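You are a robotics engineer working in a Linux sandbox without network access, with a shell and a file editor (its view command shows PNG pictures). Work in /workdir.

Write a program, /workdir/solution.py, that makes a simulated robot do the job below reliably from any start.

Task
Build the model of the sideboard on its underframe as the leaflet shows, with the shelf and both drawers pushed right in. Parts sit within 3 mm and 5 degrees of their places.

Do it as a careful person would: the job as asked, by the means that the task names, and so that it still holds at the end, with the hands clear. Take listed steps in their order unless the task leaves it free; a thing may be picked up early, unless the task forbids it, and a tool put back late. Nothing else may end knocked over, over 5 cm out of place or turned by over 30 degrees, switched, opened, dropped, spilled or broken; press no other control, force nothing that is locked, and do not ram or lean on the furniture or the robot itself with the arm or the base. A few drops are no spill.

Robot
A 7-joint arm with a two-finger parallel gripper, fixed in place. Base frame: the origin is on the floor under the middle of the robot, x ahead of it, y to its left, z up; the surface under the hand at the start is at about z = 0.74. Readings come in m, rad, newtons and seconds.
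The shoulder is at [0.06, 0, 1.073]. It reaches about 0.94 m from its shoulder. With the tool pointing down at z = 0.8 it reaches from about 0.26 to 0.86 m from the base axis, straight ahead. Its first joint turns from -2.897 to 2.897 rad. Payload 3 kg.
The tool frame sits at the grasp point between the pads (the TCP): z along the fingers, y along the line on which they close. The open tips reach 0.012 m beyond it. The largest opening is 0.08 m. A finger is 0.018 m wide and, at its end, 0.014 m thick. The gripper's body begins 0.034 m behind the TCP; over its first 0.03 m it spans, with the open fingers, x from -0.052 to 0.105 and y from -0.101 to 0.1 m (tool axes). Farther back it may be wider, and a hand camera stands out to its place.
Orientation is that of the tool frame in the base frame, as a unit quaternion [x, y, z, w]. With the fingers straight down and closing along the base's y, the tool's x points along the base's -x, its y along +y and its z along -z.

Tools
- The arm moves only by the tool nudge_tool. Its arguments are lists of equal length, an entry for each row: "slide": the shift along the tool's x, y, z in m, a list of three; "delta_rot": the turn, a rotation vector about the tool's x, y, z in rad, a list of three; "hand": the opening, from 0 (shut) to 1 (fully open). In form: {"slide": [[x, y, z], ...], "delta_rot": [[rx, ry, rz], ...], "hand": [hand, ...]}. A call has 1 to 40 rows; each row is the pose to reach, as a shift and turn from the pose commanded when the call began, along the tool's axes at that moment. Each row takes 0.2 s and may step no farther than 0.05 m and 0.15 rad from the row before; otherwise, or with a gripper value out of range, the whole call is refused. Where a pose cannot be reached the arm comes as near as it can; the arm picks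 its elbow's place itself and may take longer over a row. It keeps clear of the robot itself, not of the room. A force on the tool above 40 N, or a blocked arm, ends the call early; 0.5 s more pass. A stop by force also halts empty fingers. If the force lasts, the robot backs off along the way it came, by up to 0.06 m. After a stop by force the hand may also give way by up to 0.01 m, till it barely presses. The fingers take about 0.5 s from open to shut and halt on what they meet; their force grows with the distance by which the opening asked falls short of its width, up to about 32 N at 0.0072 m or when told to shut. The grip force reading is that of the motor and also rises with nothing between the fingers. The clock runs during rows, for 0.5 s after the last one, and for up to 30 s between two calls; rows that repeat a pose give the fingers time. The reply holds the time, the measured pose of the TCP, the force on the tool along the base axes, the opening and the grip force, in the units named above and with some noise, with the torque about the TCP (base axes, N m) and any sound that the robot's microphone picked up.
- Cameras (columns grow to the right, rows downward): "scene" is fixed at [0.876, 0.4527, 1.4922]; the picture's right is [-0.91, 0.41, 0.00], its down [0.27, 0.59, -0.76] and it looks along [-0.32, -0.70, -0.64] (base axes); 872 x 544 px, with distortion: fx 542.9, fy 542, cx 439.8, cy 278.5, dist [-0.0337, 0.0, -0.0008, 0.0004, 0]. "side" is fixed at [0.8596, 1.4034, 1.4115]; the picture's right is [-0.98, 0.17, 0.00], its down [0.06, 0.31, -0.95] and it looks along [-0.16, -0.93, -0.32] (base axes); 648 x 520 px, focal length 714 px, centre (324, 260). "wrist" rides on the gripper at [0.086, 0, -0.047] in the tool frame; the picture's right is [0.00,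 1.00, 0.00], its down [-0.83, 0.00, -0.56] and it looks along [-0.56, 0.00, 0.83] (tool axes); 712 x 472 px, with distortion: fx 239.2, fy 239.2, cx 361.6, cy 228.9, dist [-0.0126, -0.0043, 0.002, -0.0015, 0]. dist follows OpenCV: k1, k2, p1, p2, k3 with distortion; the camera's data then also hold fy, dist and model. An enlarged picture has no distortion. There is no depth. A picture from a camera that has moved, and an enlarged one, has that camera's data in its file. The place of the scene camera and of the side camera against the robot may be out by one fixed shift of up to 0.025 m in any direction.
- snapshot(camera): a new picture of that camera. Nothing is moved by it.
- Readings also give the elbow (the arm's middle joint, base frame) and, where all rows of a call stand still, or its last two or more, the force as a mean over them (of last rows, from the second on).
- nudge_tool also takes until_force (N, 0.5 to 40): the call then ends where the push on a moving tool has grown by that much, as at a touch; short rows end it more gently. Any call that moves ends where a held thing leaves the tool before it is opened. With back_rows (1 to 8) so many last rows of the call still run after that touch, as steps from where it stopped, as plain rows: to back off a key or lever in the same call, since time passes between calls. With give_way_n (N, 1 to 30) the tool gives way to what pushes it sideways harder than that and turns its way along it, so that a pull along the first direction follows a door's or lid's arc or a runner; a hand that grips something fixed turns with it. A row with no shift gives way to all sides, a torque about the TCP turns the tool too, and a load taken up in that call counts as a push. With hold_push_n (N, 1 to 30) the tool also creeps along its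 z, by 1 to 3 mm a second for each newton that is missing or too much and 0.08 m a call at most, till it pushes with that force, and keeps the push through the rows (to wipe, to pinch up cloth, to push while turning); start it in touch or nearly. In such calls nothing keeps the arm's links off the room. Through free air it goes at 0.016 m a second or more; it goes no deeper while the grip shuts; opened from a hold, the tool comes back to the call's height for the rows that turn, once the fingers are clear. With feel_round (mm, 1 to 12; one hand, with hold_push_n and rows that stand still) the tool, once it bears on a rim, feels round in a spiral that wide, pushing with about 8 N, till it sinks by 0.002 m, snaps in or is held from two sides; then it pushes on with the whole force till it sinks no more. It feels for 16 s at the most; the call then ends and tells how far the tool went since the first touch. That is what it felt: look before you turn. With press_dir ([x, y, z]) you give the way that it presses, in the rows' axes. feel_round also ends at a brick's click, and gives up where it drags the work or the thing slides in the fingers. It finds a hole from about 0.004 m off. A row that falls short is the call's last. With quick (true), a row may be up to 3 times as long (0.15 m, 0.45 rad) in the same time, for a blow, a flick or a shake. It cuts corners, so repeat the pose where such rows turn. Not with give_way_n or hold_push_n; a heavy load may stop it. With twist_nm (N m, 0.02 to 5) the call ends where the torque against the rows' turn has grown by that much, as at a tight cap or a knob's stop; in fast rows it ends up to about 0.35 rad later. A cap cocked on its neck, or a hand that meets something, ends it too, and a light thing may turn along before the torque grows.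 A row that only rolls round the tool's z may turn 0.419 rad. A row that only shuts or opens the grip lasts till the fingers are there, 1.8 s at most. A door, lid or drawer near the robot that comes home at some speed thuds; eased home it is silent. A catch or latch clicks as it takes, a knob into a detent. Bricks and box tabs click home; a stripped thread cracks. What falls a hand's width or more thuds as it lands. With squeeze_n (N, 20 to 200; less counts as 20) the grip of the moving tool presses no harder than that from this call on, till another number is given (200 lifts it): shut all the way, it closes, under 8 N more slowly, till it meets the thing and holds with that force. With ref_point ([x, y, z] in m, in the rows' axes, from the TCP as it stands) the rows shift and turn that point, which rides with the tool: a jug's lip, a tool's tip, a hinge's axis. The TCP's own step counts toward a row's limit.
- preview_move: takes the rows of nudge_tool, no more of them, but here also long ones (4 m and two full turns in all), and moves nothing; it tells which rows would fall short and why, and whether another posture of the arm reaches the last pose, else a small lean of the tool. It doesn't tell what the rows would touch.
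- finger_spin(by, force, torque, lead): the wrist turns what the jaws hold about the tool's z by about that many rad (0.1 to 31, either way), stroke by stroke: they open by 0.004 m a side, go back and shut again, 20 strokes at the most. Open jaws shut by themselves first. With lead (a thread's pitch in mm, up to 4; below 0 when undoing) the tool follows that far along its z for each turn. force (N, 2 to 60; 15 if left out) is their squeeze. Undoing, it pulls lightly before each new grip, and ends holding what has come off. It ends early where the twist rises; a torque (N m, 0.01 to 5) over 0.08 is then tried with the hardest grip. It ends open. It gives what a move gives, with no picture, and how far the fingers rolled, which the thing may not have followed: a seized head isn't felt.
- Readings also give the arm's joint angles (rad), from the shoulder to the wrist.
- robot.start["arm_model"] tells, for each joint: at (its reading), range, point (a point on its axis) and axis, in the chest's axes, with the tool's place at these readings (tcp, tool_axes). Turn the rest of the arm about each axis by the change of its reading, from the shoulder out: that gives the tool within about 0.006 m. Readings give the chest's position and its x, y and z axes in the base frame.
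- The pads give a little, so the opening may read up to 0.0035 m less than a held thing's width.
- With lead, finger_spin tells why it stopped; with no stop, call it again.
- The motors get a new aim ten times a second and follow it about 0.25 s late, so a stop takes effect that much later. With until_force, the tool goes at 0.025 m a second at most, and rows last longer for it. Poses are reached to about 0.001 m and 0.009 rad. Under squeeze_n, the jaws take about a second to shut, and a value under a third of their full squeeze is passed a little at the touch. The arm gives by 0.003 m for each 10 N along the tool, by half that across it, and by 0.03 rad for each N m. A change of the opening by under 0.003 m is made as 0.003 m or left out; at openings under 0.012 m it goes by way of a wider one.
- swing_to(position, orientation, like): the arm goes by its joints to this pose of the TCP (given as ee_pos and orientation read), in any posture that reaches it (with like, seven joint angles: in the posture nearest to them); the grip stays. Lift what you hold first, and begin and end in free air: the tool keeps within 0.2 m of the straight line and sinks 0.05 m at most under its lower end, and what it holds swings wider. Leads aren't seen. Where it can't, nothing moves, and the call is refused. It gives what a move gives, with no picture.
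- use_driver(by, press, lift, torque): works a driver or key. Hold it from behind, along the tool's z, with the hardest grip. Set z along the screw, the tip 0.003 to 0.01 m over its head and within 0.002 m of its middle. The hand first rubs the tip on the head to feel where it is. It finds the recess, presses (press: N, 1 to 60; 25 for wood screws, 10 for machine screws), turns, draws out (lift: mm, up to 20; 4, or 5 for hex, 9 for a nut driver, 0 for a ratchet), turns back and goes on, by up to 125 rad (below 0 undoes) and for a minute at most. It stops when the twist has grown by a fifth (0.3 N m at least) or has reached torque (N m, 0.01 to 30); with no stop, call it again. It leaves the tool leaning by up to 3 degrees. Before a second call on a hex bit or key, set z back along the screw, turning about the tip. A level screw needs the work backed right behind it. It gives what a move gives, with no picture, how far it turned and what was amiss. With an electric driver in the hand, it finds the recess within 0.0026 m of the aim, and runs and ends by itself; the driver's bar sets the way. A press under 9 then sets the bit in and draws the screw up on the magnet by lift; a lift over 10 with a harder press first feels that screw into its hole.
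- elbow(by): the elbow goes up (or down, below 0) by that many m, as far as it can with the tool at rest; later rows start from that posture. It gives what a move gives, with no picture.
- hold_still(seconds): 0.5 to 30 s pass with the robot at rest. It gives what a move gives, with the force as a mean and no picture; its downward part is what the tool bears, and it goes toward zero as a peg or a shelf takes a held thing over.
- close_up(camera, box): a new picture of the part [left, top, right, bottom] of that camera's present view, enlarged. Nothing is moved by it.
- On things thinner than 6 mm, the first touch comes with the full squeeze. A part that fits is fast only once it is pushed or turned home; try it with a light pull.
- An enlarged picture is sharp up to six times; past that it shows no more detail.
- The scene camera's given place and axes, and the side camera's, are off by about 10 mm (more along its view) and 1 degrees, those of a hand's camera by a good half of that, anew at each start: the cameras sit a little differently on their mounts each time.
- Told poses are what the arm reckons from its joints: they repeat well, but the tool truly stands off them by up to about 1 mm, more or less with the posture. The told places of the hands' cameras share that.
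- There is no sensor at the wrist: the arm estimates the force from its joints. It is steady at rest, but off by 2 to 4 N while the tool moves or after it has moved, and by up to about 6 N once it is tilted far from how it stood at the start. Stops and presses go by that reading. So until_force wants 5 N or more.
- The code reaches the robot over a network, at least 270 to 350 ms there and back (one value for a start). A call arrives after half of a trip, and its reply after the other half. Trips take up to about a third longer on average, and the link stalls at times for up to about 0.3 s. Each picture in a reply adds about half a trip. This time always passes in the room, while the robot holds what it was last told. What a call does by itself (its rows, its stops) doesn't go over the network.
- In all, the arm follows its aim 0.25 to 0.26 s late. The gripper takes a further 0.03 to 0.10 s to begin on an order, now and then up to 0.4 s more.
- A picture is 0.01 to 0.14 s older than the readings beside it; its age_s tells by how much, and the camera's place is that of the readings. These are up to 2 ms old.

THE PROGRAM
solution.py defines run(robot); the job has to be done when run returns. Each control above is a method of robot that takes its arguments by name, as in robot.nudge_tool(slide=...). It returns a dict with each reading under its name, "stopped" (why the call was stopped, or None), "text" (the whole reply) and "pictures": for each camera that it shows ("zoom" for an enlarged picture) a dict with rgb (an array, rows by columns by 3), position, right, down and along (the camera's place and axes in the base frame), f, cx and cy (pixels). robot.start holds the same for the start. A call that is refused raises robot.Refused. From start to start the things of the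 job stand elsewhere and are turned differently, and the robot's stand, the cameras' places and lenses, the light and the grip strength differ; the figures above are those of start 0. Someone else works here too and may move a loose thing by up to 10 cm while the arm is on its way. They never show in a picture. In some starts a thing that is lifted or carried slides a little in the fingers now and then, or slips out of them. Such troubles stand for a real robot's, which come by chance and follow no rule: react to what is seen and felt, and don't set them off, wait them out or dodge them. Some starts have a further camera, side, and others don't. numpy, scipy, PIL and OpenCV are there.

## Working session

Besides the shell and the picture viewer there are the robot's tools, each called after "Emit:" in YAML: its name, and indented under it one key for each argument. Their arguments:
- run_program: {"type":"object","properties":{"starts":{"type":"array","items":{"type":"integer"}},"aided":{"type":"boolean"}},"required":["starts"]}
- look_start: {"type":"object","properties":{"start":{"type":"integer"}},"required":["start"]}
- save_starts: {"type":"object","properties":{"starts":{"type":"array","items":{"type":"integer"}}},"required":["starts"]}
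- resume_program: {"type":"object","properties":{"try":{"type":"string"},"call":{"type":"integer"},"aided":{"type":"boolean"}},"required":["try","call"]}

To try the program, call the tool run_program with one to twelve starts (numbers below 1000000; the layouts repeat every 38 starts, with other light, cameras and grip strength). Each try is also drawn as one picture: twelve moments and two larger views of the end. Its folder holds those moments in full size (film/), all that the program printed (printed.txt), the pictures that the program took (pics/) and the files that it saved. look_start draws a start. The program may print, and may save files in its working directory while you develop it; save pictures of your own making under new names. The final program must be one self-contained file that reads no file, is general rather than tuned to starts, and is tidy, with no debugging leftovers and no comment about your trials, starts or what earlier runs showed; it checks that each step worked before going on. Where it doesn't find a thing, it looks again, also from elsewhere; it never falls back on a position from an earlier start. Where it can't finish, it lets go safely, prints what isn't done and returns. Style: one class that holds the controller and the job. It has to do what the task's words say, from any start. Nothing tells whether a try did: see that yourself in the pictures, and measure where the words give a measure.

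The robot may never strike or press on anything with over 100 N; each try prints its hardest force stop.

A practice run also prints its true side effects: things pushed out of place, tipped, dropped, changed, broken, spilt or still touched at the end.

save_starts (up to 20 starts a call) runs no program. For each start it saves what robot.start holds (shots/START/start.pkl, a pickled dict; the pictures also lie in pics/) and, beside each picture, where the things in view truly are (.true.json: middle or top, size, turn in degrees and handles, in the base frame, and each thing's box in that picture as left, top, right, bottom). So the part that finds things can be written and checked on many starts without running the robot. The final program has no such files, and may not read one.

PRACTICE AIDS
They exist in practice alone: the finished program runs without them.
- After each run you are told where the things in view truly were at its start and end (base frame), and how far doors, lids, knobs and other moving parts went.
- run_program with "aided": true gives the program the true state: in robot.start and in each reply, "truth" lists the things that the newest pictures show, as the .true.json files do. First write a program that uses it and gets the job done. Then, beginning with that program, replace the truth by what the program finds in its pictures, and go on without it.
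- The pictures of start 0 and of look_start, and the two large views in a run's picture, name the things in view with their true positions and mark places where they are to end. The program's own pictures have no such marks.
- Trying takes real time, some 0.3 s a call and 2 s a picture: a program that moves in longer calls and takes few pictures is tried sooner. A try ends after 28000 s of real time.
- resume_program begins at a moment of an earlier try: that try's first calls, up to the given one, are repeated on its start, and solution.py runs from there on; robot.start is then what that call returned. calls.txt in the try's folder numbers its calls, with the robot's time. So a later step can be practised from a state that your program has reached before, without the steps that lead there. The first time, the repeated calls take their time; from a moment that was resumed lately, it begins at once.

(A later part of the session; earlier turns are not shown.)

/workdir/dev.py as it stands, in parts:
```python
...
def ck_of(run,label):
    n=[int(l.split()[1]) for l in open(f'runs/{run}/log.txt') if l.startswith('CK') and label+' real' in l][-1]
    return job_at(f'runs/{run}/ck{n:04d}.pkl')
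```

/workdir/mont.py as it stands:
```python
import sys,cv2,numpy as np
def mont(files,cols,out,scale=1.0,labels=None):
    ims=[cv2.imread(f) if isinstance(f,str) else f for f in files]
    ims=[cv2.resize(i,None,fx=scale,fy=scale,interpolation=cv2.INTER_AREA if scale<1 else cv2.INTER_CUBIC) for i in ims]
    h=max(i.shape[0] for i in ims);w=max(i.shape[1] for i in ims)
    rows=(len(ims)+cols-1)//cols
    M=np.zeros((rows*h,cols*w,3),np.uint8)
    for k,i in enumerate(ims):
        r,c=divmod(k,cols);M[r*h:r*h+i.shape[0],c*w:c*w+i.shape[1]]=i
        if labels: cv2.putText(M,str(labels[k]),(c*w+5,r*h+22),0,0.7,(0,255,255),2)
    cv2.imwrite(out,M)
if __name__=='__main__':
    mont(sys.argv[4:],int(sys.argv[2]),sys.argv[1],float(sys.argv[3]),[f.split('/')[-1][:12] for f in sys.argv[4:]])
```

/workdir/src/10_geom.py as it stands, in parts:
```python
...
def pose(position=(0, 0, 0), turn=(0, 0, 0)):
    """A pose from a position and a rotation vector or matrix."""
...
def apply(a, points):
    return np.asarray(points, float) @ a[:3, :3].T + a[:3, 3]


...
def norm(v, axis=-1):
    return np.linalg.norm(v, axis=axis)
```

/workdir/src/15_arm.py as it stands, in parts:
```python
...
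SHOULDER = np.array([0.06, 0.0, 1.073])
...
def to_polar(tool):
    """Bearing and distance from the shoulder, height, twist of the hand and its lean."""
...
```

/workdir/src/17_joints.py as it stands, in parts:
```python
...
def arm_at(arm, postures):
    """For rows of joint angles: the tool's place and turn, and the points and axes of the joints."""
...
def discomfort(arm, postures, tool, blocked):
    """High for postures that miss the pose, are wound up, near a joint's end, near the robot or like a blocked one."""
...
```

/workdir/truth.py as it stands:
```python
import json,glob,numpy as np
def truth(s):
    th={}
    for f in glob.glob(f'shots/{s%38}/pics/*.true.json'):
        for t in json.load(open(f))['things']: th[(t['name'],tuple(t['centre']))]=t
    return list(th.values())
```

```bash
cd /workdir && cat src/65_handle.py
```

```text
    # ------------------------------------------------------------ handling

    def effort(self, tool, opening, *without):
        """Near zero where the arm gets to this pose with ease and the hand has room, above one where not."""
        table = flat(0, 0, self.table), np.array([box(3000, 3000, (-600, -4))])
        hands = [(shifted(tool, UP * height), hand_boxes(opening)) for height in (0, 0.04)]
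        room = clearance(hands, self.solids(*without) + [ROBOT_COLUMN, table], 0.02)
        failures = sum(norm((tool - failed)[:3, 3]) < 0.01 and norm(rotvec(inv(tool) @ failed)) < 0.3 for failed in self.failed_grips)
        return (max(strain(tool), strain(shifted(tool, UP * 0.07)), 0.3 * cramp(to_polar(tool)), (0.235 - stretch(tool)) / 0.02) + 0.45 * failures
                + 0.03 * abs(to_polar(tool)[3]) + max(0, 4 * MM - room) / (2 * MM) + 0.1 * (1 - room / 0.02))

    def take(self, part, grip):
        """Look at a part from above its grip, close on it and lift it; tells whether that worked."""
        base = part.base or part
        self.opening = grip.opening
        goal = part.pose @ grip.pose
        self.travel(within_reach(shifted(goal, UP * 0.07)), goal, within_reach(shifted(goal, UP * 0.08)))
        view = self.look(apply(base.pose, SHAPES[base.kind].points) if base is not part else None)
        if not self.locate(view, base):
            self.seek(base)
            return False
        if base is not part:
            loose = 10 * part.handled
            spread = np.array([0.3 + 0.1 * loose, 2, 0.2, 2, 4 + 10 * loose, 4 + loose]) * MM
            part.pose = self.measure([view], part, spread, (MM, 0, 0, 0, 0.17, 0) if loose else None).pose
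        goal = part.pose @ grip.pose
        depth = apply(part.pose, corners(SHAPES[part.kind]))[:, 2].max() - goal[2, 3] + 0.015
        self.line(shifted(goal, UP * (depth + 4 * MM)))
        if self.reach_down(goal):
            self.set_hand(0)
            if abs(self.reply["gripper_width"] - grip.width + 1.5 * MM) < 2.6 * MM:
                off = inv(self.tool()) @ goal
                self.hold = pose(off[:3, 3] * (1, 0, 1), rotvec(off) * (0, 1, 0)) @ inv(grip.pose)
                self.held, self.grip, part.base = part, grip, None
                self.line(within_reach(shifted(self.aim, UP * 0.05)), 0.012)
                self.measure_hold(self.look())
                if base is part:
                    self.make_room()
                return True
            self.set_hand(grip.opening)
        self.failed_grips.append(goal)
        self.line(within_reach(shifted(self.aim, UP * 0.05)))
        return False

    def reach_down(self, goal):
        """Bring the open fingers down to a grip; where their tips get to the table, they end just clear of it."""
        gap = lowest_point(goal, self.opening) - self.table
        if gap > 1.2 * MM:
            return self.line(goal, 4 * MM, until_force=9)
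        goal = shifted(goal, -UP * (gap + 0.6 * MM))
        if not self.line(shifted(goal, UP * 3.5 * MM), 4 * MM, 0, until_force=9):
            return False
        self.line(goal, 0.8 * MM, free=False)
        return self.line(shifted(goal, UP * (self.tool()[2, 3] - goal[2, 3] + 0.9 * MM)), free=False)

    def make_room(self):
        """Take the part in the hand a little aside if it hangs close beside something."""
        def room(tool):
            return clearance(placed(SHAPES[self.held.kind], tool @ self.hold) + [(tool, hand_boxes(WIDEST))], others, 0.02)

        others = self.solids()
        if room(self.aim) < 8 * MM:
            self.line(max((shifted(self.aim, way) for way in 7 * np.c_[TAPS[5:], np.zeros(8)]), key=room), 0.005)

    def has_slid(self):
        """Is the part in the hand far from where it was gripped?"""
        return apart(SHAPES[self.held.kind], self.hold, inv(self.grip.pose)) > 8 * MM

    def carrying(self, where):
        """The tool pose that puts the part in the hand at this pose."""
        return where @ inv(self.hold)

    def sight(self, base, seat, aside, *then):
        """From beside the seat, see both the part in the hand and the thing that is to take it."""
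        for _ in range(3):
            self.travel(self.carrying(base.pose @ shifted(seat, aside)), *[self.carrying(base.pose @ shifted(seat, way)) for way in then])
            view = self.look()
            self.measure_hold(view)
            if self.locate(view, base):
                return
            self.seek(base)
        raise Stuck(f"the {base.kind} can't be made out")

    def steady(self, goal):
        """Go to the goal, and turn off it and back till the tool's attitude is right for the part in it."""
        self.line(goal)
        levers = apply(self.hold, corners(SHAPES[self.held.kind]))
        for _ in range(4):
            error = rotvec(inv(goal) @ self.tool())
            if norm(np.cross(error, levers)).max() < 0.65 * MM:
                break
            self.send([goal @ pose(turn=-error / norm(error) * 0.012)] + [goal] * 2)

    def height_over(self, target):
        """How far the part in the hand has still to sink, at its highest corner."""
        points = corners(SHAPES[self.held.kind])
        return (apply(self.tool() @ self.hold, points) - apply(target, points))[:, 2].max()

    def enter(self, target, rim):
        """Tap round till the part is past a rim of its seat; gives where the seat proved to be."""
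        def over(spot, height):
            return self.carrying(shifted(spot, UP * (rim + height)))

        if not self.line(over(target, 3 * MM), 8 * MM, 0, until_force=9):
            return None
        self.steady(over(target, 2.5 * MM))
        for x, y in TAPS:
            spot = target @ flat(x, y)
            lift = [over(spot, 2 * MM)] * 3 if x or y else []
            self.send(lift + [over(spot, height * MM) for height in (0.5, -1.5, -3, -3)], free=False)
            log('     TAP %s rim %.1f at %.1f %.1f left %.1f' % (self.held.kind, rim / MM, x / MM, y / MM, (self.height_over(target) - rim) / MM))  #DEV
            if self.height_over(target) < rim - 1.4 * MM:
                return spot
        return None

    def lower(self, base, seat, rims, aside, rest=0.0):
        """Lower the part in the hand into its seat and let go; tells whether it went in.

        rims are the heights (mm) over the seat at which it has to find its way, rest where it is let go.
        """
        part, rest = self.held, (rest + 0.3) * MM
        for _ in range(3):
            self.sight(base, seat, np.add(aside, (0, 0, rims[0] + 28)) * MM, UP * (rims[0] + 25) * MM, 0 * UP, UP * 0.07)
            target = base.pose @ seat
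            self.line(self.carrying(shifted(target, UP * (rims[0] + 25) * MM)), 0.04, 0)
            for rim in rims:
                target = self.enter(target, rim * MM)
                if target is None:
                    break
            else:
                self.line(self.carrying(shifted(target, UP * rest)), 2 * MM, free=False, until_force=8)
                if "board" in part.kind:
                    self.measure_hold(self.look())
                log('     LEFT %.1f' % ((self.height_over(target) - rest) / MM))  #DEV
                if self.height_over(target) < rest + (1.6 if base is self.model else 8) * MM:
                    self.let_go(base, seat)
                    return True
            self.line(shifted(self.aim, UP * (rims[0] * MM + 0.02 - self.height_over(base.pose @ seat))), 0.01, free=False)
        return False

    def let_go(self, base=None, seat=None, away=UP * 0.07):
        part = self.held
        part.pose, part.base, part.seat = self.tool() @ self.hold, base, seat
        self.held = None
        if base is self.model and part.kind in PANELS:
            self.cage()
        self.set_hand(self.grip.opening)
        self.line(within_reach(shifted(self.aim, away)), 0.015)

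    def cage(self):
        """Keep the fingers close beside a panel, without holding it, till it stands at rest."""
        self.set_hand(8.5 * MM)
        self.send([self.aim] * 4, free=False)

    def sits_well(self, part, spread, search):
        """Look at a part that was let go and tell whether it is in its seat."""
        view = self.look()
        part.pose = part.base.pose @ part.seat
        self.locate(view, part.base)
        fit = self.measure([view], part, np.array(spread) * MM, np.array(search) * MM)
        off = unseated(SHAPES[part.kind], fit.pose, part.pose)
        log('     SITS %s off %.1f sup %.2f' % (part.kind, off / MM, fit.support))  #DEV
        if off > 2.2 * MM:
            part.pose = fit.pose
        return fit.support > 0.5 and off <= 2.2 * MM

    def free_spot(self, solids, tools, *spots, yaws=(0, -0.4, 0.4)):
        """A pose on the table, its y turned so from straight away, with room for these solids and easy for these tool poses."""
        bare = np.uint8(height_map(self.solids() + [ROBOT_COLUMN], 0) == 0)
        rooms = np.minimum(cv2.distanceTransform(bare, cv2.DIST_L2, 5) * MAP_CELL, self.ground + 0.03)
        spots = np.array([*spots] + [flat(*from_polar(bearing, distance, 0)[:2, 3], self.table, bearing - np.pi / 2 + yaw)
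                                     for bearing in to_polar(self.model.pose)[0] + np.arange(-1, 1.01, 0.08)
                                     for distance in np.arange(0.34, 0.72, 0.03) for yaw in yaws])
        room = rooms[cells_of(carried(filling(solids, 0.02), spots))].min(1)
        behind = apply(inv(self.model.pose), spots[:, :3, 3])[:, 1] > -0.03
        merits = (np.minimum(room, 0.07) - 0.2 * (room < 0.005) - 0.03 * behind
                  - 0.02 * norm(spots[:, :3, 3] - self.aim[:3, 3]) - 0.05 * np.abs(norm(spots[:, :2, 3] - SHOULDER[:2]) - 0.53))
        best, most = None, -np.inf
        for k in np.argsort(-merits):
            if merits[k] > most + 0.008:
                merit = merits[k] - 0.06 * sum(self.effort(spots[k] @ tool, WIDEST) for tool in tools)
                best, most = (spots[k], merit) if merit > most else (best, most)
        return best

    def free_slots(self, kind):
        """The racks and their empty slots in which a part of this kind can stand."""
        racks = [rack for rack in self.things if kind in RACK_CONTENTS.get(rack.kind, ()) or kind in PANELS and rack.kind in RACK_CONTENTS]
        return [(rack, in_slot(k)) for rack in racks for k in range(6)
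                if all(norm((other.seat - in_slot(k))[:3, 3]) > 0.01 for other in self.members(rack))]

    def best_slot(self):
        """The best slot for the part in the hand, if the hand gets to any."""
        def effort(rack, seat):
            return self.effort(self.carrying(rack.pose @ seat), self.grip.opening)

        slots = [(rack, seat @ turn) for rack, seat in self.free_slots(self.held.kind) for turn in (EYE, HALF_TURN)]
        return min((slot for slot in slots if effort(*slot) < 1.2), default=None,
                   key=lambda slot: effort(*slot) + 8 * slot[1][0, 3] + (self.held.kind not in RACK_CONTENTS[slot[0].kind]))

    def set_down(self):
        """Put the part in the hand away: a plate into a rack or on its end where the hand can, anything else flat on the table."""
        part, slot = self.held, self.best_slot()
        part.handled = True
        if slot and self.lower(*slot, (22,), (0, 0, 0)):
            part.pose = part.base.pose @ part.seat
            return
        if part.kind == "shelf" and self.hold[2, 0] < 0:
            self.hold = self.hold @ HALF_TURN
        stands = part.kind in PLATES and self.hold[2, 2] < -0.5
        rest = EYE if stands else min(lying(part.kind), key=lambda rest: self.carrying(rest)[2, 2])

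        def tool_on(spot):
            tool = self.carrying(spot @ rest)
            return shifted(tool, UP * (0.3 * MM + max(0, spot[2, 3] - lowest_point(tool, WIDEST))))

        homes = [thing.home for thing in self.things if "board" in thing.kind and "board" in part.kind]
        spot = self.free_spot([(rest, SHAPES[part.kind].hull[None])], [tool_on(EYE), next_grip(part.kind, rest)],
                              *homes, *[home @ HALF_TURN for home in homes], yaws=np.arange(12) * np.pi / 6 if part.kind in PLATES else (0, -0.4, 0.4))
        log('NOTE down', 'stands' if stands else 'lies', to_polar(tool_on(spot)), 'effort %.2f then %.2f' % (self.effort(tool_on(spot), WIDEST), self.effort(spot @ next_grip(part.kind, rest), WIDEST)), pv(inv(self.model.pose) @ spot))  #DEV
        self.travel(within_reach(shifted(tool_on(spot), UP * 0.04)), tool_on(spot))
        self.measure_hold(self.look())
        self.line(shifted(tool_on(spot), UP * 0.012))
        self.line(shifted(tool_on(spot), UP * 3 * MM), 3 * MM, 0, free=False, until_force=10)
        self.line(shifted(self.aim, UP * -3.3 * MM), 0.9 * MM, free=False)
        self.let_go()
        part.pose = spot @ rest

    def spare_grip(self, part, where):
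        """The best grip by which to move a part that is at this pose: its effort, the like pose that it counts from, and the grip."""
        def trouble(effort, _, grip):
            return effort + (effort > 1) + grip.pose[2, 2] - 4 * grip.pose[2, 3] + grip.toll

        options = [(self.effort(where @ turn @ grip.pose, grip.opening, part), where @ turn, grip) for turn in like_poses(part.kind)
                   for grip in spare_grips(part.kind) if (where @ turn @ grip.pose)[2, 2] < -0.5]
        return min(options, default=(np.inf, where, None), key=lambda option: trouble(*option))

    def drag(self, part, worst):
        """Draw a part, under the tips of the shut fingers, to where gripping it takes less effort than this; tells whether it could."""
        def room(way):
            return clearance(placed(SHAPES[part.kind], shifted(part.pose, way)), others, 0.002)

        def trouble(tool, way):
            tip = apply(tool, (0, 0, 0.012))
            efforts = [self.effort(shifted(tool, way * share), 0, part) for share in np.linspace(0, 1, 1 + int(np.ceil(norm(way) / 0.05)))]
            return max(efforts) + 5 * norm(tip - middle) + 20 * (tip[2] - middle[2])

        others, middle = self.solids(part) + [ROBOT_COLUMN], apply(part.pose, SHAPES[part.kind].hull.mean(0))
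        ways = []
        for heading in (flat(0, 0, 0, yaw_of(self.model.pose) + angle)[:3, 0] for angle in np.arange(16) * np.pi / 8):
            free = itertools.takewhile(lambda way: room(way) > room(0) - 2 * MM and self.ground[cells_of(middle + way)] > min(0, self.ground[cells_of(middle)] - 0.005),
                                       np.outer(np.arange(0.015, 0.3, 0.015), heading))
            ways += [(self.spare_grip(part, shifted(part.pose, way))[0], way) for way in list(free)[::-4]]
        tools = [from_polar(*to_polar(pose(tip + 2 * MM * UP))[:3], twist, 0, lean) @ at_mm(0, 0, -12 - 12 * abs(lean))
                 for tip in upper_face(part.kind, part.pose) for twist in np.arange(-3, 7) * np.pi / 6 for lean in (0, -0.45, 0.45)]
        tools = sorted(tools, key=lambda tool: trouble(tool, 0 * UP))[:16]
        for effort, way in sorted((option for option in ways if option[0] <= worst), key=lambda option: min(option[0], 99) + 3 * norm(option[1])):
            tool = min(tools, key=lambda tool: trouble(tool, way))
            if trouble(tool, way) < 2.2:
                break
        else:
            return False
        log('NOTE drag', way, to_polar(tool), 'trouble %.2f' % trouble(tool, way), 'then %.2f' % effort)  #DEV
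        self.opening = 0
        self.travel(within_reach(shifted(tool, UP * 0.07)), tool, shifted(tool, way))
        self.line(shifted(tool, UP * 0.012))
        for _ in range(4):
            self.line(shifted(self.aim, UP * -0.024), 3 * MM, free=False, until_force=6)
            left = (shifted(tool, way) - self.aim)[:3, 3] * (1, 1, 0)
            start = shifted(self.aim, left * min(1, 4 * MM / norm(left)))
            self.send(rows_between(self.aim, start, 1.5 * MM) + rows_between(start, shifted(self.aim, left), 8 * MM), free=False, hold_push_n=6)
            if not self.reply["stopped"]:
                break
        self.aim, self.aim_doubt = self.tool(), 1.0
        part.pose = shifted(part.pose, (self.aim - tool)[:3, 3] * (1, 1, 0))
        self.line(within_reach(shifted(self.aim, UP * 0.07)), 0.015)
        self.opening = WIDEST
        self.seek(part)
        return True

    def bring_near(self, part):
        """Move a part that can't be gripped as its seat asks to a place where it can."""
        effort, part.pose, grip = self.spare_grip(part, part.pose)
        log('NOTE near effort %.2f' % effort, grip and pv(grip.pose), grip and to_polar(part.pose @ grip.pose))  #DEV
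        if effort > (2 if part.base else 1.2) and self.drag(part, np.inf if effort > 2.6 else effort - 0.3):
            return
        if effort > 2.6:
            raise Stuck(f"the hand has no room to take the {part.kind}")
        if self.take(part, grip):
            self.set_down()
```

```bash
cd /workdir && cat src/70_job.py src/60_handle.py
```

```text
    # ------------------------------------------------------------ the steps of the leaflet

    def mount(self, kind, seats, grips, put_in, prepare=None):
        """Fetch a part of this kind and put it into one of the seats, anew if it doesn't sit well."""
        def effort(part, grip):
            return self.effort(part.pose @ grip.pose, grip.opening, part)

        def trouble(part, seat, grip):
            tool = self.model.pose @ seat @ grip.pose
            polar = to_polar(tool)
            return (effort(part, grip) + to_polar(part.pose)[1] + strain(tool) + 0.05 * abs(polar[3])
                    + 0.2 * cramp(polar - (0, 0.1, 0, 0, 0, 0)))

        parts = [part for part in self.all_of(kind) if part.base is not self.model]
        for _ in range(20):
            part, seat, grip = min(itertools.product(parts, seats, grips), key=lambda option: trouble(*option))
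            parts, misplaced, origin = [part], part.base is self.model, (part.base, part.pose)
            log('MOUNT', kind, 'effort %.2f' % effort(part, grip), 'polar', to_polar(part.pose @ grip.pose))  #DEV
            if misplaced and effort(part, grip) > 3:
                if kind in self.inspect():
                    break
                return
            try:
                if not misplaced and effort(part, grip) > (2 if part.handled else np.clip(self.spare_grip(part, part.pose)[0], 1.2, 2)):
                    self.bring_near(part)
                    continue
                if prepare and not misplaced:
                    prepare()
                if self.take(part, grip) and not (misplaced or self.has_slid()) and put_in(part, seat):
                    return
                if self.held:
                    self.set_down()
            except Lost:
                if self.recover(part, *origin, seat):
                    return
        raise Stuck(f"a {kind} could not be put in")

    def recover(self, part, base, origin, seat):
        """Find a part that has slipped out of the fingers; tells whether it fell into its seat."""
        self.ck('lost')  #DEV
        shape, seated = SHAPES[part.kind], self.model.pose @ seat
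        part.handled = False
        self.set_hand(self.grip.opening)
        self.line(within_reach(shifted(self.aim, UP * 0.07)))
        slots = [rack.pose @ seat for rack, seat in self.free_slots(part.kind)]
        self.seek(part, *[where for where in (origin, seated, *slots) if norm((where - part.pose)[:2, 3]) < 0.05])
        if apart(shape, part.pose, seated) < 2.2 * MM:
            part.base, part.seat, part.pose = self.model, seat, seated
        elif base is not self.model and apart(shape, part.pose, origin) < 4 * MM:
            part.base = base
        return part.base is self.model

    def fit_board(self, kind, y):
        """The second board of a pair is let go early, since the first is in the fingers' way."""
        top, second = kind == "top board", y < 0
        seats = [at_mm(0, y, 133, yaw) for yaw in (0, 180)] if top else [at_mm(0, y, 36, 180 * second)]
        depth = 4.5 if second else 9

        def put_in(part, seat):
            return (self.lower(self.model, seat, (10.5 if top else 8,), (0, -95 - y, 0), depth + 0.3 if second else 0)
                    and self.sits_well(part, (0.5, 0.5, 2, 10, 10, 4), (0, 0, 6, 0, 40, 0)))
        self.mount(kind, seats, board_grips(depth, 17 if top and not second else 0), put_in, (lambda: self.right_panels(y)) if top else None)

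    def fit_upright(self, kind, x, yaws):
        def put_in(part, seat):
            return (self.lower(self.model, seat, (10.5,), (-11 if x > 0 else 11, 0, 0))
                    and self.sits_well(part, (0.5, 0.5, 1, 5, 15, 10), (0, 0, 0, 0, 80, 0)))
        self.mount(kind, [at_mm(x, 0, 36.5, yaw) for yaw in yaws], face_grips(kind), put_in)

    def fit_panel(self, kind, x, y):
        def stands(part):
            return self.sits_well(part, (0.5, 0.7, 1, 5, 15, 6), (0, 0, 0, 0, 130, 0))

        def put_in(part, seat):
            if not self.lower(self.model, seat, (92, 6), (0, -np.sign(y) * 11, 0)):
                return False
            if stands(part):
                return True
            self.stand_up(part)
            return stands(part)
        self.mount(kind, [at_mm(x, y, 41, yaw) for yaw in (90, -90)], face_grips(kind), put_in)

    def stand_up(self, panel):
        """Bring a panel that leans in its groove upright between the fingers."""
        log('NOTE stand up', panel.kind, pv(inv(self.model.pose @ panel.seat) @ panel.pose))  #DEV
        grip = min((panel.seat @ tool_at(0, 0, 90, yaw) for yaw in (90, -90)), key=lambda grip: abs(to_polar(self.model.pose @ grip)[3] - 0.5))
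        self.opening = 0.034
        self.travel(shifted(self.model.pose @ grip, UP * 0.06), self.model.pose @ grip)
        self.locate(self.look(), self.model)
        self.line(shifted(self.model.pose @ grip, UP * 0.025))
        if self.line(self.model.pose @ grip, 4 * MM, until_force=6):
            for opening in (0.028, 0.022, 0.016):
                self.set_hand(opening)
            self.cage()
            self.set_hand(0.014)
        self.line(shifted(self.aim, UP * 0.06), 0.015)

    def right_panels(self, y):
        """See to it that the panels on this side of the model stand straight, as the top board's groove asks."""
        panels = [part for part in self.members(self.model) if part.kind in PANELS and part.seat[1, 3] * y > 0]
        for _ in range(4):
            for part in panels:
                part.pose = self.model.pose @ part.seat
            view = self.view_model(tool_at(0, 1.7 * y + 20, 250, 90))
            fits = [self.measure([view], part, np.array([0.5, 0.7, 1, 5, 15, 6]) * MM, (0, 0, 0, 0, 0.13, 0)) for part in panels]
            leaning = [part for part, fit in zip(panels, fits) if apart(SHAPES[part.kind], fit.pose, part.pose) > 2.5 * MM]
            log('NOTE panels', ' '.join('%.1f/%.2f' % (apart(SHAPES[part.kind], fit.pose, part.pose) / MM, fit.support) for part, fit in zip(panels, fits)))  #DEV
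            if not leaning:
                return
            for part in leaning:
                self.stand_up(part)
        raise Stuck("the panels don't stand straight")

    def level_shelf(self):
        """Rest the shelf's far edge on the table and sink the hand, so that the shelf swings up in the fingers."""
        spot = self.free_spot([(EYE, np.array([box(90, (-70, 35), 1)]))], [tool_at(0, -45, 28, 90)]) @ at_mm(0, 30, 0)
        pivot, hand = (inv(self.hold) @ SHELF_PIVOT)[:3, 3], (spot @ tool_at(0, 0, 0, 90))[:3, :3]

        def shelf_at(slope):
            return spot @ pose(turn=(-slope, 0, 0)) @ at_mm(0, 0, 2.5) @ SHELF_LEVEL

        slopes = np.linspace(np.arcsin(-self.hold[2, 2]), np.radians(17), 16)
        rows = [pose(apply(shelf_at(slope), pivot), hand) @ inv(SHELF_PIVOT) for slope in slopes]
        self.travel(shifted(rows[0], UP * 0.03), rows[0], rows[-1], shifted(rows[-1], UP * 0.05))
        self.line(shifted(rows[0], UP * 2 * MM), 5 * MM, until_force=8)
        self.send(rows + rows[-1:], free=False)
        self.hold = inv(self.tool()) @ shelf_at(slopes[-1])
        self.line(shifted(self.aim, UP * 0.05), 0.012)
        self.measure_hold(self.look())

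    def shove(self, view, point):
        """How far the model has been pushed back or tipped at this point of it."""
        shape, others, where = self.whole(self.model), self.solids(self.model, *self.members(self.model)), self.model.pose
        found = search_pose([view], shape, where @ at_mm(0, 3, 0), others, (0, 7 * MM, 0, 0.04, 0, 0), 8)
        fit = fit_pose([view], shape, found, others, np.array([1 * MM, 4 * MM, 1 * MM, 0.03, 0.002, 0.02]), where)
        log('     shove sup %.2f %s' % (fit.support, pv(inv(where) @ fit.pose)))  #DEV
        return apply(inv(where) @ fit.pose, point)[1] - point[1] if fit.support > 0.45 else 0.01

    def slide_in(self, seat, slack):
        """Slide the part in the hand into its bay, slack mm over its seat, as far as the hand can go, and let go."""
        def before(way):
            return self.carrying(self.model.pose @ shifted(seat, (0.7 * aside, -way, 0.7 * up + slack * MM)))

        def gets_to(way):
            self.line(before(way), 2.5 * MM, free=False, until_force=10)
            view, hold = self.look(), self.hold
            self.measure_hold(view, far=False)
            shove = self.shove(view, seat[:3, 3] * (1, 0, 1) - (0, 0.045, 0))
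            log('     SLIDE %.0f at %.1f %.1f shove %.1f held %.1f' % (way / MM, aside / MM, up / MM, shove / MM, apart(SHAPES[self.held.kind], hold, self.hold) / MM))  #DEV
            return shove < 1.5 * MM + 0.1 * (BAY_DEPTH - way) and apart(SHAPES[self.held.kind], hold, self.hold) < 2 * MM + 0.2 * (BAY_DEPTH - way)

        stand_off = (0, -BAY_DEPTH - 0.026, 0), (0, -0.02, 0), (0, -0.045, 0.025)
        self.sight(self.model, seat, *stand_off)
        for up, aside in TAPS[:9]:
            self.line(before(BAY_DEPTH + 7 * MM), 5 * MM)
            view = self.look()
            self.measure_hold(view, far=False)
            if not self.locate(view, self.model):
                self.sight(self.model, seat, *stand_off)
            self.steady(before(BAY_DEPTH + 3 * MM))
            if all(gets_to(BAY_DEPTH - depth * MM) for depth in (4, 12)):
                break
        else:
            self.line(before(BAY_DEPTH + 0.025), 5 * MM)
            return False
        others, fingers = self.solids(), hand_boxes(WIDEST)
        way = next((way for way in np.arange(20, 60) * MM if clearance([(before(way), fingers)], others) > 2 * MM), 0.06)
        log('     way %.1f' % (way / MM))  #DEV
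        self.line(before(way), 4 * MM, free=False, until_force=10)
        self.let_go(self.model, seat, self.model.pose[:3, :3] @ (0, -0.025, 0.025))
        return True

    def view_model(self, tool, points=None):
        """Look at the model from this pose in its frame, and bring it up to date."""
        for _ in range(3):
            self.travel(within_reach(self.model.pose @ tool))
            view = self.look(None if points is None else apply(self.model.pose, points))
            if self.locate(view, self.model):
                return view
            self.seek(self.model)
        raise Stuck("the model can't be made out")

    def sticks_out(self, part, way):
        """How far the shelf or a drawer, thought to be about this way out of its bay, is seen to stand out."""
        part.pose = self.model.pose @ shifted(part.seat, (0, -way, 0))
        front = np.array([box((-50, 128), (-60 - way / MM, -30), (30, 144))])
        view = self.view_model(tool_at(BAYS[2], -14, 190, 90), filling([(EYE, front)], 1))
        along = np.abs(part.seat[1, :3])
        fit = self.measure([view], part, np.r_[0.5 * MM + 4 * MM * along, 0.01, 0.01, 0.01], np.r_[8 * MM * along, 0, 0, 0],
                           *[self.model.pose @ part.seat] * bool(0 < way < 0.012))
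        log('     WAY %.2f %s' % (fit.support, pv(inv(self.model.pose) @ fit.pose @ inv(part.seat))))  #DEV
        return (part.seat - inv(self.model.pose) @ fit.pose)[1, 3] if fit.support > 0.45 else way + 0.012

    def push_home(self, part, point, lean):
        """Push a part right in with the tips of the shut fingers at this point of it (mm), watching the model."""
        spot = apply(part.seat, np.array(point) * MM)

        def before(way):
            return self.model.pose @ flat(*spot - (0, way, 0)) @ tool_at(0, 0, 0, 90, -lean) @ at_mm(9, 0, -12)

        self.opening = 0
        left = (part.seat - inv(self.model.pose) @ part.pose)[1, 3]
        for beyond in (0.7, 1.5, 1.5, 2.3):
            self.travel(before(left + 0.022), before(0))
            if not self.locate(self.look(), self.model):
                left = self.sticks_out(part, left)
                continue
            self.line(before(left + 0.014))
            for way in np.linspace(left, -beyond * MM, 2 + int(abs(left) / (7 * MM)))[1:]:
                self.line(before(way), 2.5 * MM, free=False, until_force=12)
                part.pose = self.model.pose @ shifted(part.seat, (0, -way, 0))
                if way > 0 and self.shove(self.look(), spot) > 2.5 * MM:
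                    log('NOTE shoved at %.1f' % (way / MM))  #DEV
                    break
            self.line(before(way + 6 * MM), 2 * MM, 0, free=False)
            self.line(before(way + 0.028))
            left = self.sticks_out(part, max(way, 0))
            part.pose = self.model.pose @ shifted(part.seat, (0, -left, 0))
            if left < (1.4 if beyond < 2 else 3) * MM:
                return True
        raise Stuck(f"the {part.kind} doesn't go right in")

    def fit_shelf(self):
        def put_in(part, seat):
            self.level_shelf()
            self.ck('shelf level')  #DEV
            return self.slide_in(seat, 0.3) and self.push_home(part, (1.6, 0, 80.5), 24)
        self.mount("shelf", [at_mm(BAYS[2], 36.15, 89.2) @ SHELF_LEVEL], SHELF_GRIPS, put_in)

    def fit_drawer(self, z, grips, lean):
        def put_in(part, seat):
            return self.slide_in(seat, 0.7) and self.push_home(part, KNOB[:3, 3] / MM, lean)
        self.mount("drawer", [at_mm(BAYS[2], -3.85, z)], grips, put_in)

    def steps(self):
        """The leaflet's steps in their order: a name, a method and its arguments."""
        sides = (("back", 22.5), ("front", -22.5))
        return ([(f"{side} bottom board", self.fit_board, "bottom board", y) for side, y in sides]
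                + [("grooved upright", self.fit_upright, "grooved upright", STATIONS[k], [yaw]) for k, yaw in ((2, 180), (3, 0))]
                + [("upright", self.fit_upright, "upright", STATIONS[k], (0, 180)) for k in (1, 0, 4)]
                + [("back panel", self.fit_panel, f"{size} panel", x, 38.65) for size, x in zip(("wide", "narrow", "narrow", "wide"), BAYS)]
                + [("door", self.fit_panel, "door", x, -38.65) for x in BAYS[::3]]
                + [(f"{side} top board", self.fit_board, "top board", y) for side, y in sides]
                + [("shelf", self.fit_shelf), ("lower drawer", self.fit_drawer, 47, drawer_grips(28), 33),
                   ("upper drawer", self.fit_drawer, 91.9, drawer_grips(22, 8), 15)])

    def inspect(self):
        """The kinds of the parts that a look over the whole model shows out of place."""
        for part in self.members(self.model):
            part.pose = self.model.pose @ part.seat
        views = [self.view_model(tool_at(x, -40, 215, 90)) for x in (-70, 70)]
        fits = [(part, self.measure(views, part, np.array([1, 1, 1, 10, 10, 10]) * MM, np.array([4, 4, 4, 0, 0, 0]) * MM))
                for part in self.members(self.model)]
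        log('NOTE inspect', ' '.join('%.1f/%.2f/%d' % (apart(SHAPES[part.kind], part.pose, fit.pose) / MM, fit.support, fit.count) for part, fit in fits))  #DEV
        return [part.kind for part, fit in fits if fit.count > 100 and (fit.support < 0.35 or unseated(SHAPES[part.kind], fit.pose, part.pose) > 3 * MM)]

    def withdraw(self):
        """Put down what the hand holds, and take it clear of everything."""
        with suppress(Stuck, Lost, self.robot.Refused):
            if self.held:
                self.set_down()
        with suppress(Stuck, Lost, self.robot.Refused):
            if self.held:
                self.line(shifted(self.aim, UP * (self.table - self.aim[2, 3])), 5 * MM, free=False, until_force=6)
                self.let_go()
            self.travel(from_polar(to_polar(self.aim)[0], 0.42, 1.08))

    def build(self):
        """Do the whole job, and say what is left of it."""
        steps = self.steps()
        try:
            self.survey()
            while self.done < len(steps):
                name, method, *arguments = steps[self.done]
                log('STEP', self.done, name)  #DEV
                method(*arguments)
                self.done += 1
                self.ck('done %d' % self.done)  #DEV
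            amiss = self.inspect()
            print(f"All parts are put in, but these seem out of place: {', '.join(amiss)}." if amiss else "The sideboard is built.")
        except (Stuck, self.robot.Refused) as trouble:
            print(f"Stopped: {trouble}. Not done: {', '.join(step[0] for step in steps[self.done:]) or 'the last check'}.")
        self.withdraw()
    def measure(self, views, part, spread, search=None, *also):
        """Fit a part to the views, where it is thought to be, at these poses and at the best place of a search; nothing is changed by it."""
        shape, others = SHAPES[part.kind], self.solids(part)
        starts = [part.pose, *also] + ([] if search is None else [search_pose(views, shape, part.pose, others, search)])
        return self.likeliest(views, part, shape, [fit_pose(views, shape, where, others, spread, part.pose) for where in starts])

    def likeliest(self, views, part, shape, fits):
        """The fit of a part that suits the views best together with all that it leaves in sight."""
        def worth(fit):
            cover = [(at, boxes + np.array([[-MM], [MM]])) for at, boxes in placed(shape, fit.pose)]
            return fit.worth + sum(fit_pose(views, self.whole(base, part), base.pose, self.solids(part, base, *self.members(base)) + cover, LYING).worth
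                                   for base in self.members(None) if base is not part)

        if all(apart(shape, fits[0].pose, fit.pose) < 1.5 * MM for fit in fits):
            return fits[-1]
        log('     likeliest', ' '.join('%.1f:%.2f/%.0f/%.0f' % (apart(shape, fits[0].pose, fit.pose) / MM, fit.support, fit.worth, worth(fit)) for fit in fits))  #DEV
        return max(fits, key=worth)

    def locate(self, view, base):
        """Bring a thing on the table, with all that sits in it, up to date from this view; tells whether it is made out."""
        level = flat(*base.pose[:2, 3], self.table, yaw_of(base.pose))
        rest = inv(level) @ base.pose if apart(SHAPES[base.kind], level, base.pose) > 4 * MM else EYE
        shape, others = join([(self.whole(base), rest)]), self.solids(base, *self.members(base))
        for reach, least in ((4 * MM, 0.4 if base.faint else 0.55), (12 * MM, 0.66)):
            where = search_pose([view], shape, base.pose @ inv(rest), others, np.array([1, 1, 0, 0, 0, 6]) * reach)
            fit = fit_pose([view], shape, where, others, LYING, level)
            log('     locate %s sup %.2f n%d d %s' % (base.kind, fit.support, fit.count, pv(rest @ inv(base.pose) @ fit.pose)))  #DEV
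            if fit.count >= 40 and fit.support > least:
                self.shift_whole(base, fit.pose @ rest)
                base.faint = False
                return True
        return False

    def seek(self, base, *likely):
        """Look round for a thing that isn't made out where it stood; these poses of it are likely.

        If it proves to be there after all, it only shows faintly from where it was looked at.
        """
        bearing, radius = to_polar(base.pose @ pose(SHAPES[base.kind].hull.mean(0)))[:2]
        views = []
        for reach, least, tour in ((0.16, 0.72, ((-0.12, -0.06, 0.5), (0, 0.05, 0), (0.12, -0.06, -0.5))),
                                   (0.3, 0.58, ((0.2, 0.04, -1.2), (0, -0.16, 0), (-0.2, 0.04, 1.2)))):
            for sideways, outward, twist in tour:
                near = np.clip(radius + outward, 0.32, 0.72)
                self.travel(from_polar(bearing + sideways / near, near, self.table + 0.29, twist))
                views.append(self.look())
            pickle.dump((views, self.things, [t is base for t in self.things].index(True), likely, self.table), open('seek%04d.pkl' % self.robot.n, 'wb'))  #DEV
            fit = self.best_pose(views, base, reach, likely)
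            log('NOTE seek', base.kind, fit and '%.2f %s w%.0f' % (fit.support, pv(fit.pose), fit.worth))  #DEV
            if fit and fit.support > least and fit.worth * fit.support > 200:
                base.faint = apart(SHAPES[base.kind], base.pose, fit.pose) < 2.5 * MM
                self.shift_whole(base, fit.pose)
                if base.kind == "drawer":
                    self.tell_front(views, base)
                return
            likely += (fit.pose,) if fit else ()
        raise Stuck(f"the {base.kind} was not found again")

    def best_pose(self, views, base, reach, likely):
        """The best fit of a thing near where it was last known; a part may also lean on something or stand on edge."""
        shape, without = self.whole(base), [base, *self.members(base)]
        others, middle = self.solids(*without), apply(base.pose, shape.hull.mean(0))
        known = join([(SHAPES[thing.kind], thing.pose) for thing in self.things if self.stands(thing, without)])
        printed = self.solids(base, *(thing for thing in self.things if thing.kind != "leaflet"))
        views = [ignoring(view, known, printed) for view in views]

        def found(rest, levels, count):
            return self.find(views, shape, levels, middle, reach, without, False, rest, count)[:2]

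        def settled(poses):
            fits = (settle(views, shape, where, others) for where in poses)
            return [fit for fit in fits if clearance([(fit.pose, shape.hull.mean(0) + np.zeros((1, 2, 3)))], others) > 0.5 * MM]

        def top_down(rest):
            heights = apply(rest, corners(shape))[:, 2] / MM
            return np.arange(heights.max(), heights.min() + (3 if np.ptp(heights) < 60 else -4), -8)

        def merit(fit):
            return fit.worth * fit.support

        rest = lying(base.kind)[0]
        fits = found(rest, (36, 47, 144) if base is self.model else LEVELS.get(base.kind, top_down(rest)), 10)
        for fit in fits:
            fit.worth *= 1.15
        if base.kind in PARTS:
            fits += settled(fit.pose for fit in fits) + [settle(views, shape, where, others) for where in likely]
            if max((fit.support for fit in fits if fit.worth > 300), default=0) < 0.8:
                guesses = sorted((fit for rest in leaning(base.kind) for fit in found(rest, top_down(rest), 3)), key=merit)
                fits += settled(fit.pose for fit in guesses[-14:])
        if not fits:
            return None
        best = max(fits, key=merit)
        where = max((best.pose @ turn for turn in like_poses(base.kind)), key=lambda where: where[2, 2])
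        sides = [fit_pose(views, shape, where @ turn, others, np.full(6, 0.2 * MM)) for turn in (EYE, HALF_TURN)]
        best.pose = max(sides, key=lambda fit: fit.worth * (1 + 0.03 * fit.pose[:3, 0] @ base.pose[:3, 0])).pose
        return best

    def measure_hold(self, view, far=True):
        """See how the part sits in the fingers: it may have slid along the pads and turned about their axis."""
        shape = SHAPES[self.held.kind]
        in_hand = join([(shape, self.hold)])
        in_hand.weight *= 1 + 4 * np.abs(in_hand.along[:, 1])
        view.hand, others = view.hand[:1], self.solids()
        kept = fit_pose([view], in_hand, view.tool, others, np.array([0.2 * MM, 0.5 * MM, 0.2 * MM, 0.0015, 0.002, 0.0015]))
        log('     kept %.2f w%.0f %s' % (kept.support, kept.worth, pv(inv(view.tool) @ kept.pose)))  #DEV
        slides = [pose(-view.tool[2, :3] * (1, 0, 1) * sink * MM, (0, turn, 0)) for sink in (0, 8, 16, 24) for turn in (0, -0.14, 0.14)]
        fits = [kept]
        for slide in slides[:None if far and kept.support < 0.78 else 1]:
            slid = view.tool @ slide
            for share in (1, 0.4):
                slid = search_pose([view], in_hand, slid, others, np.array([5 * MM, 0, 5 * MM, 0, 0.08, 0]) * share, 7)
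            slid = fit_pose([view], in_hand, slid, others, np.array([2 * MM, 0.3 * MM, 2 * MM, 0.0015, 0.03, 0.0015]))
            if slid.support > kept.support + (0.1 if slide is slides[0] else 0.2) and slid.worth > 1.1 * kept.worth:
                fits.append(slid)
        fit = self.likeliest([view], self.held, in_hand, fits)
        self.hold = inv(view.tool) @ fit.pose @ self.hold
        view.hand += placed(shape, view.tool @ self.hold)
        return fit
```

```bash
cd /workdir && cat > x/col.py <<'E'
from dev import *
j=ck_of('037_start71','done 14')
arm=j.arm
Q=np.array([[1.6,-0.7,-1.8,2.8,-1.4,0.7,-0.5],[-1.9,0.3,2.0,3.0,-0.8,0.3,-0.7],[1.3,-0.3,-1.2,3.0,-0.9,0.3,-0.6],[-0.5,-0.9,0.7,2.8,0.6,1.1,-1.6],[1.3,-1.6,-1.1,3.0,-1.1,1.6,-0.4],[0.7,-0.7,-1.7,2.8,-1.5,0.6,1.1],[-2.9,0.5,1.9,2.8,-1.8,0.3,1.4],[-1.3,0.1,1.5,3.0,-0.5,0.2,-0.1]])
place,turn,pts,axes=arm_at(arm,Q)
np.set_printoptions(precision=3)
for k in range(len(Q)):
    T=pose(place[k],turn[k].as_matrix())
    print(Q[k],'polar',to_polar(T))
    print('   elbow',pts[k,3],'j5',pts[k,4],'j6',pts[k,5],'j7',pts[k,6], 'sh axis',axes[k,1])
    cam=apply(T,np.array([[0.107,0,-0.07],[0,0.1,-0.07],[0,-0.1,-0.07]]))
    print('   r of cam, body ends',norm(cam[:,:2]-SHOULDER[:2]),cam[:,2],'disc',discomfort(arm,Q[k:k+1],T,[]))
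print(arm.points, arm.axes, arm.at)
E
PYTHONPATH=. python3 x/col.py
```

```text
Traceback (most recent call last):
  File "/workdir/x/col.py", line 1, in <module>
    from dev import *
  File "/workdir/dev.py", line 2, in <module>
    exec(compile(''.join(open(f).read() for f in sorted(glob.glob('/workdir/src/[0-8]*.py'))),'src','exec'))
    ~~~~^^^^^^^^^^^^^^^^^^^^^^^^^^^^^^^^^^^^^^^^^^^^^^^^^^^^^^^^^^^^^^^^^^^^^^^^^^^^^^^^^^^^^^^^^^^^^^^^^^^^
  File "src", line 5, in <module>
ModuleNotFoundError: No module named 'cv2'
```

```bash
cd /workdir && ls runs/037_start71/film/ && cat src/90_dev.py | head -120
```

```text
00_0s.png
01_27s.png
02_93s.png
03_119s.png
04_169s.png
05_220s.png
06_314s.png
07_391s.png
08_539s.png
09_669s.png
10_882s.png
11_944s.png
import pickle, time, traceback, os
np.set_printoptions(suppress=True, precision=2, linewidth=200)
CAP = 900
LOG = open('log.txt', 'w')
def log(*a):
    print(*a, file=LOG, flush=True)
def pv(a):
    return '[%s | %s]' % (' '.join('%.2f' % v for v in a[:3, 3] * 1e3), ' '.join('%.1f' % v for v in rotvec(a) * 1e3))
class Spy:
    def __init__(s, robot, n): s.r = robot; s.n = n; s.start = robot.start; s.Refused = robot.Refused
    def __getattr__(s, name):
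        def call(**kw):
            r = getattr(s.r, name)(**kw); s.n += 1
            if s.n > CAP: raise RuntimeError('cap')
            return r
        return call
def overlay(v, items, name):
    im = np.ascontiguousarray(v.image[..., ::-1].clip(0, 255).astype(np.uint8))
    for pts, col in items:
        for u in project(v, pts):
            if abs(u).max() < 1e4: cv2.circle(im, tuple((u * 16).astype(int)), 10, col, -1, cv2.LINE_AA, 4)
    cv2.imwrite(name, im, [cv2.IMWRITE_JPEG_QUALITY, 90])
_fit = fit_pose
def fit_pose(views, shape, where, others, spread, expected=None):
    r = _fit(views, shape, where, others, spread, expected)
    if len(views) == 1 and r.count and hasattr(views[0], 'marks'):
        views[0].marks.append((apply(r.pose, shape.points[r.detail[0][0][1]]), [(0, 255, 0), (255, 0, 255), (0, 255, 255), (255, 255, 0)][len(views[0].marks) % 4]))
    return r
class Dev(Sideboard):
    last = None; resumed = False
    def survey(s):
        if s.model is None: super().survey(); s.ck('surveyed')
    def flush(s):
        if s.last is not None and s.last.marks: overlay(s.last, s.last.marks, 'fit%04d.jpg' % s.last.n)
    def look(s, points=None):
        s.flush(); v = super().look(points); v.marks = []; v.n = s.robot.n; s.last = v
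        log('%4d look f%.0f off %s' % (s.robot.n, v.fx, pv(inv(s.tool()) @ v.tool)))
        return v
    def send(s, rows, free=True, **o):
        if not rows: return True
        g = rows[-1]; r = super().send(rows, free, **o); p = s.reply
        rel = pv(inv(s.model.pose) @ s.tool() @ s.hold) if s.held and norm((s.tool() - s.model.pose)[:2, 3]) < 0.25 else ''
        e = s.tool(); F = p.get('mean force', p['force'])
        log('%4d t%.0f send n%d %s err %s F%s q%s w%.1f %s %s' % (s.robot.n, p['time'], len(rows), o or '', pv(pose(e[:3, 3] - g[:3, 3], e[:3, :3] @ g[:3, :3].T)), list(F), ','.join('%.1f' % v for v in p['joint angles']), p['gripper_width'] * 1e3, rel, p['stopped'] or ('' if r else 'MISS')))
        extra = [k for k in p if k not in KEYS]
        if extra: log('      ', {k: p[k] for k in extra})
        return r
    def measure(s, views, thing, *a, **k):
        r = super().measure(views, thing, *a, **k)
        log('     measure %s%s sup %.2f n%d d %s doubt %s' % (thing.kind, '', r.support, r.count, pv(inv(thing.pose) @ r.pose), r.doubt * 1e3))
        return r
    def measure_hold(s, view, *a, **k):
        h = s.hold; r = super().measure_hold(view, *a, **k)
        log('     hold sup %.2f w%d d(tool) %s doubt %s' % (r.support, r.worth, pv(s.hold @ inv(h)), r.doubt * 1e3))
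        return r
    def ck(s, label=''):
        d = {k: v for k, v in vars(s).items() if k not in ('robot', 'last')}
        d['reply'] = {k: v for k, v in s.reply.items() if k != 'pictures'}
        d['lens'] = SimpleNamespace(**{**vars(s.lens), 'image': np.zeros((472, 712, 1), np.uint8)})
        pickle.dump(d, open('ck%04d.pkl' % s.robot.n, 'wb')); log('CK', s.robot.n, label, 'real %.0f' % (time.time() - T0))
    def ext(s, P, size, cam='scene'):
        pic = s.fixed.get(cam)
        if pic is None: return
        d = np.array(P) - pic['position']; z = d @ pic['along']; u = pic['f'] * d @ pic['right'] / z + pic['cx']; v = pic['f'] * d @ pic['down'] / z + pic['cy']; w = pic['f'] * size / z
        try: s.robot.close_up(camera=cam, box=[int(max(0, u - w)), int(max(0, v - w * .62)), int(min(u + w, 2 * pic['cx'] - 20)), int(min(v + w * .62, 2 * pic['cy'] - 20))])
        except s.robot.Refused as e: log('ext refused', e)
KEYS = {'stops so far', 'stopped', 'text', 'time', 'ee_pos', 'orientation', 'force', 'torque', 'gripper_width', 'finger_force', 'joint angles', 'elbow', 'chest position', 'chest axes', 'pictures', 'mean force', 'truth', "joints allow a turn about the tool's z of"}
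T0 = time.time()
def run(robot):
    if robot.start['time'] > 1:
        import glob
        cks = [(f, pickle.load(open(f, 'rb'))) for f in sorted(glob.glob('/workdir/runs/*/ck*.pkl'), reverse=True)]
        f, d = min(cks, key=lambda c: norm(np.subtract(c[1]['reply']['ee_pos'], robot.start['ee_pos'])) + 1e-4 * abs(c[1]['reply']['time'] - robot.start['time']))
        log('resumed', f)
        job = Dev.__new__(Dev); vars(job).update(d); job.robot = Spy(robot, int(f[-8:-4])); job.resumed = True
        job.arm = make_arm(pickle.load(open('/workdir/shots/0/start.pkl', 'rb'))) if not hasattr(job, 'arm') else job.arm
        for t in job.things: t.handled = getattr(t, 'handled', False); t.faint = getattr(t, 'faint', False)
        job.failed_grips = getattr(job, 'failed_grips', []); job.lens.ignored = None
        if job.ground.shape[-1] == 2: job.ground = depth_map(job.ground[:, 0])
    else:
        job = Dev(Spy(robot, 0)); job.fixed = {k: {a: b for a, b in p.items() if a != 'rgb'} for k, p in robot.start['pictures'].items()}
    try:
        main(job)
    except Exception:
        log(traceback.format_exc()); print(traceback.format_exc()[-600:])
    job.flush(); log('END real %.0f' % (time.time() - T0))
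```

```bash
cd /workdir && echo $PYTHONPATH; PYTHONPATH=$PYTHONPATH:. python3 x/col.py
```

```text
[ 1.6 -0.7 -1.8  2.8 -1.4  0.7 -0.5] polar [ 0.137  0.328  0.809  1.439 -0.012 -0.004]
   elbow [ 0.147 -0.216  1.303] j5 [ 0.342 -0.03   1.017] j6 [ 0.342 -0.03   1.017] j7 [0.385 0.046 0.909] sh axis [-1.    -0.029  0.   ]
   r of cam, body ends [0.331 0.229 0.427] [0.88  0.879 0.88 ] disc [0.659]
[-1.9  0.3  2.   3.  -0.8  0.3 -0.7] polar [ 0.376  0.309  0.85   1.204  0.042 -0.069]
   elbow [ 0.112 -0.082  1.385] j5 [0.281 0.033 1.05 ] j6 [0.281 0.033 1.05 ] j7 [0.342 0.107 0.95 ] sh axis [ 0.946 -0.323  0.   ]
   r of cam, body ends [0.285 0.213 0.399] [0.913 0.915 0.925] disc [13.207]
[ 1.3 -0.3 -1.2  3.  -0.9  0.3 -0.6] polar [ 0.394  0.304  0.846  1.184  0.026 -0.072]
   elbow [ 0.117 -0.083  1.384] j5 [0.281 0.033 1.046] j6 [0.281 0.033 1.046] j7 [0.336 0.112 0.946] sh axis [-0.964  0.267  0.   ]
   r of cam, body ends [0.278 0.21  0.394] [0.911 0.91  0.922] disc [14.503]
[-0.5 -0.9  0.7  2.8  0.6  1.1 -1.6] polar [ 0.204  0.33   1.035  1.123 -0.017 -0.076]
   elbow [-0.097  0.147  1.319] j5 [0.282 0.091 1.235] j6 [0.282 0.091 1.235] j7 [0.375 0.067 1.135] sh axis [0.479 0.878 0.   ]
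   r of cam, body ends [0.294 0.239 0.417] [1.103 1.097 1.112] disc [12.788]
[ 1.3 -1.6 -1.1  3.  -1.1  1.6 -0.4] polar [ 0.359  0.255  0.972  1.215  0.052 -0.038]
   elbow [ 0.046 -0.325  1.101] j5 [ 0.261 -0.004  1.173] j6 [ 0.261 -0.004  1.173] j7 [0.297 0.083 1.072] sh axis [-0.964  0.267  0.   ]
   r of cam, body ends [0.239 0.161 0.348] [1.036 1.041 1.044] disc [12.431]
[ 0.7 -0.7 -1.7  2.8 -1.5  0.6  1.1] polar [-0.654  0.36   0.841 -0.112  0.022 -0.174]
   elbow [-0.049 -0.199  1.308] j5 [ 0.232 -0.23   1.035] j6 [ 0.232 -0.23   1.035] j7 [ 0.33 -0.21  0.94] sh axis [-0.644  0.765  0.   ]
   r of cam, body ends [0.243 0.371 0.351] [0.892 0.914 0.906] disc [0.726]
[-2.9  0.5  1.9  2.8 -1.8  0.3  1.4] polar [-0.722  0.405  0.936 -0.05  -0.023 -0.571]
   elbow [-0.046 -0.107  1.363] j5 [ 0.214 -0.244  1.102] j6 [ 0.214 -0.244  1.102] j7 [ 0.325 -0.23   1.02 ] sh axis [ 0.239 -0.971  0.   ]
   r of cam, body ends [0.277 0.386 0.375] [0.937 0.996 0.995] disc [44.155]
[-1.3  0.1  1.5  3.  -0.5  0.2 -0.1] polar [0.365 0.291 0.809 0.43  0.011 0.04 ]
   elbow [ 0.149 -0.014  1.387] j5 [0.273 0.048 1.019] j6 [0.273 0.048 1.019] j7 [0.336 0.104 0.909] sh axis [0.964 0.268 0.   ]
   r of cam, body ends [0.202 0.268 0.348] [0.883 0.882 0.877] disc [20.25]
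[[ 0.06   0.     1.073]
 [ 0.06   0.     1.073]
 [ 0.006  0.12   1.36 ]
 [ 0.035  0.051  1.394]
 [ 0.182 -0.291  1.27 ]
 [ 0.182 -0.291  1.27 ]
 [ 0.217 -0.372  1.163]] [[ 0.     0.     1.   ]
 [ 0.912  0.411  0.   ]
 [-0.172  0.381  0.909]
 [ 0.92   0.392  0.009]
 [ 0.342 -0.79  -0.508]
 [ 0.916  0.401 -0.006]
 [-0.006 -0.001 -1.   ]] [-1.147 -0.431 -0.022  2.535 -0.018  1.039 -1.158]
```

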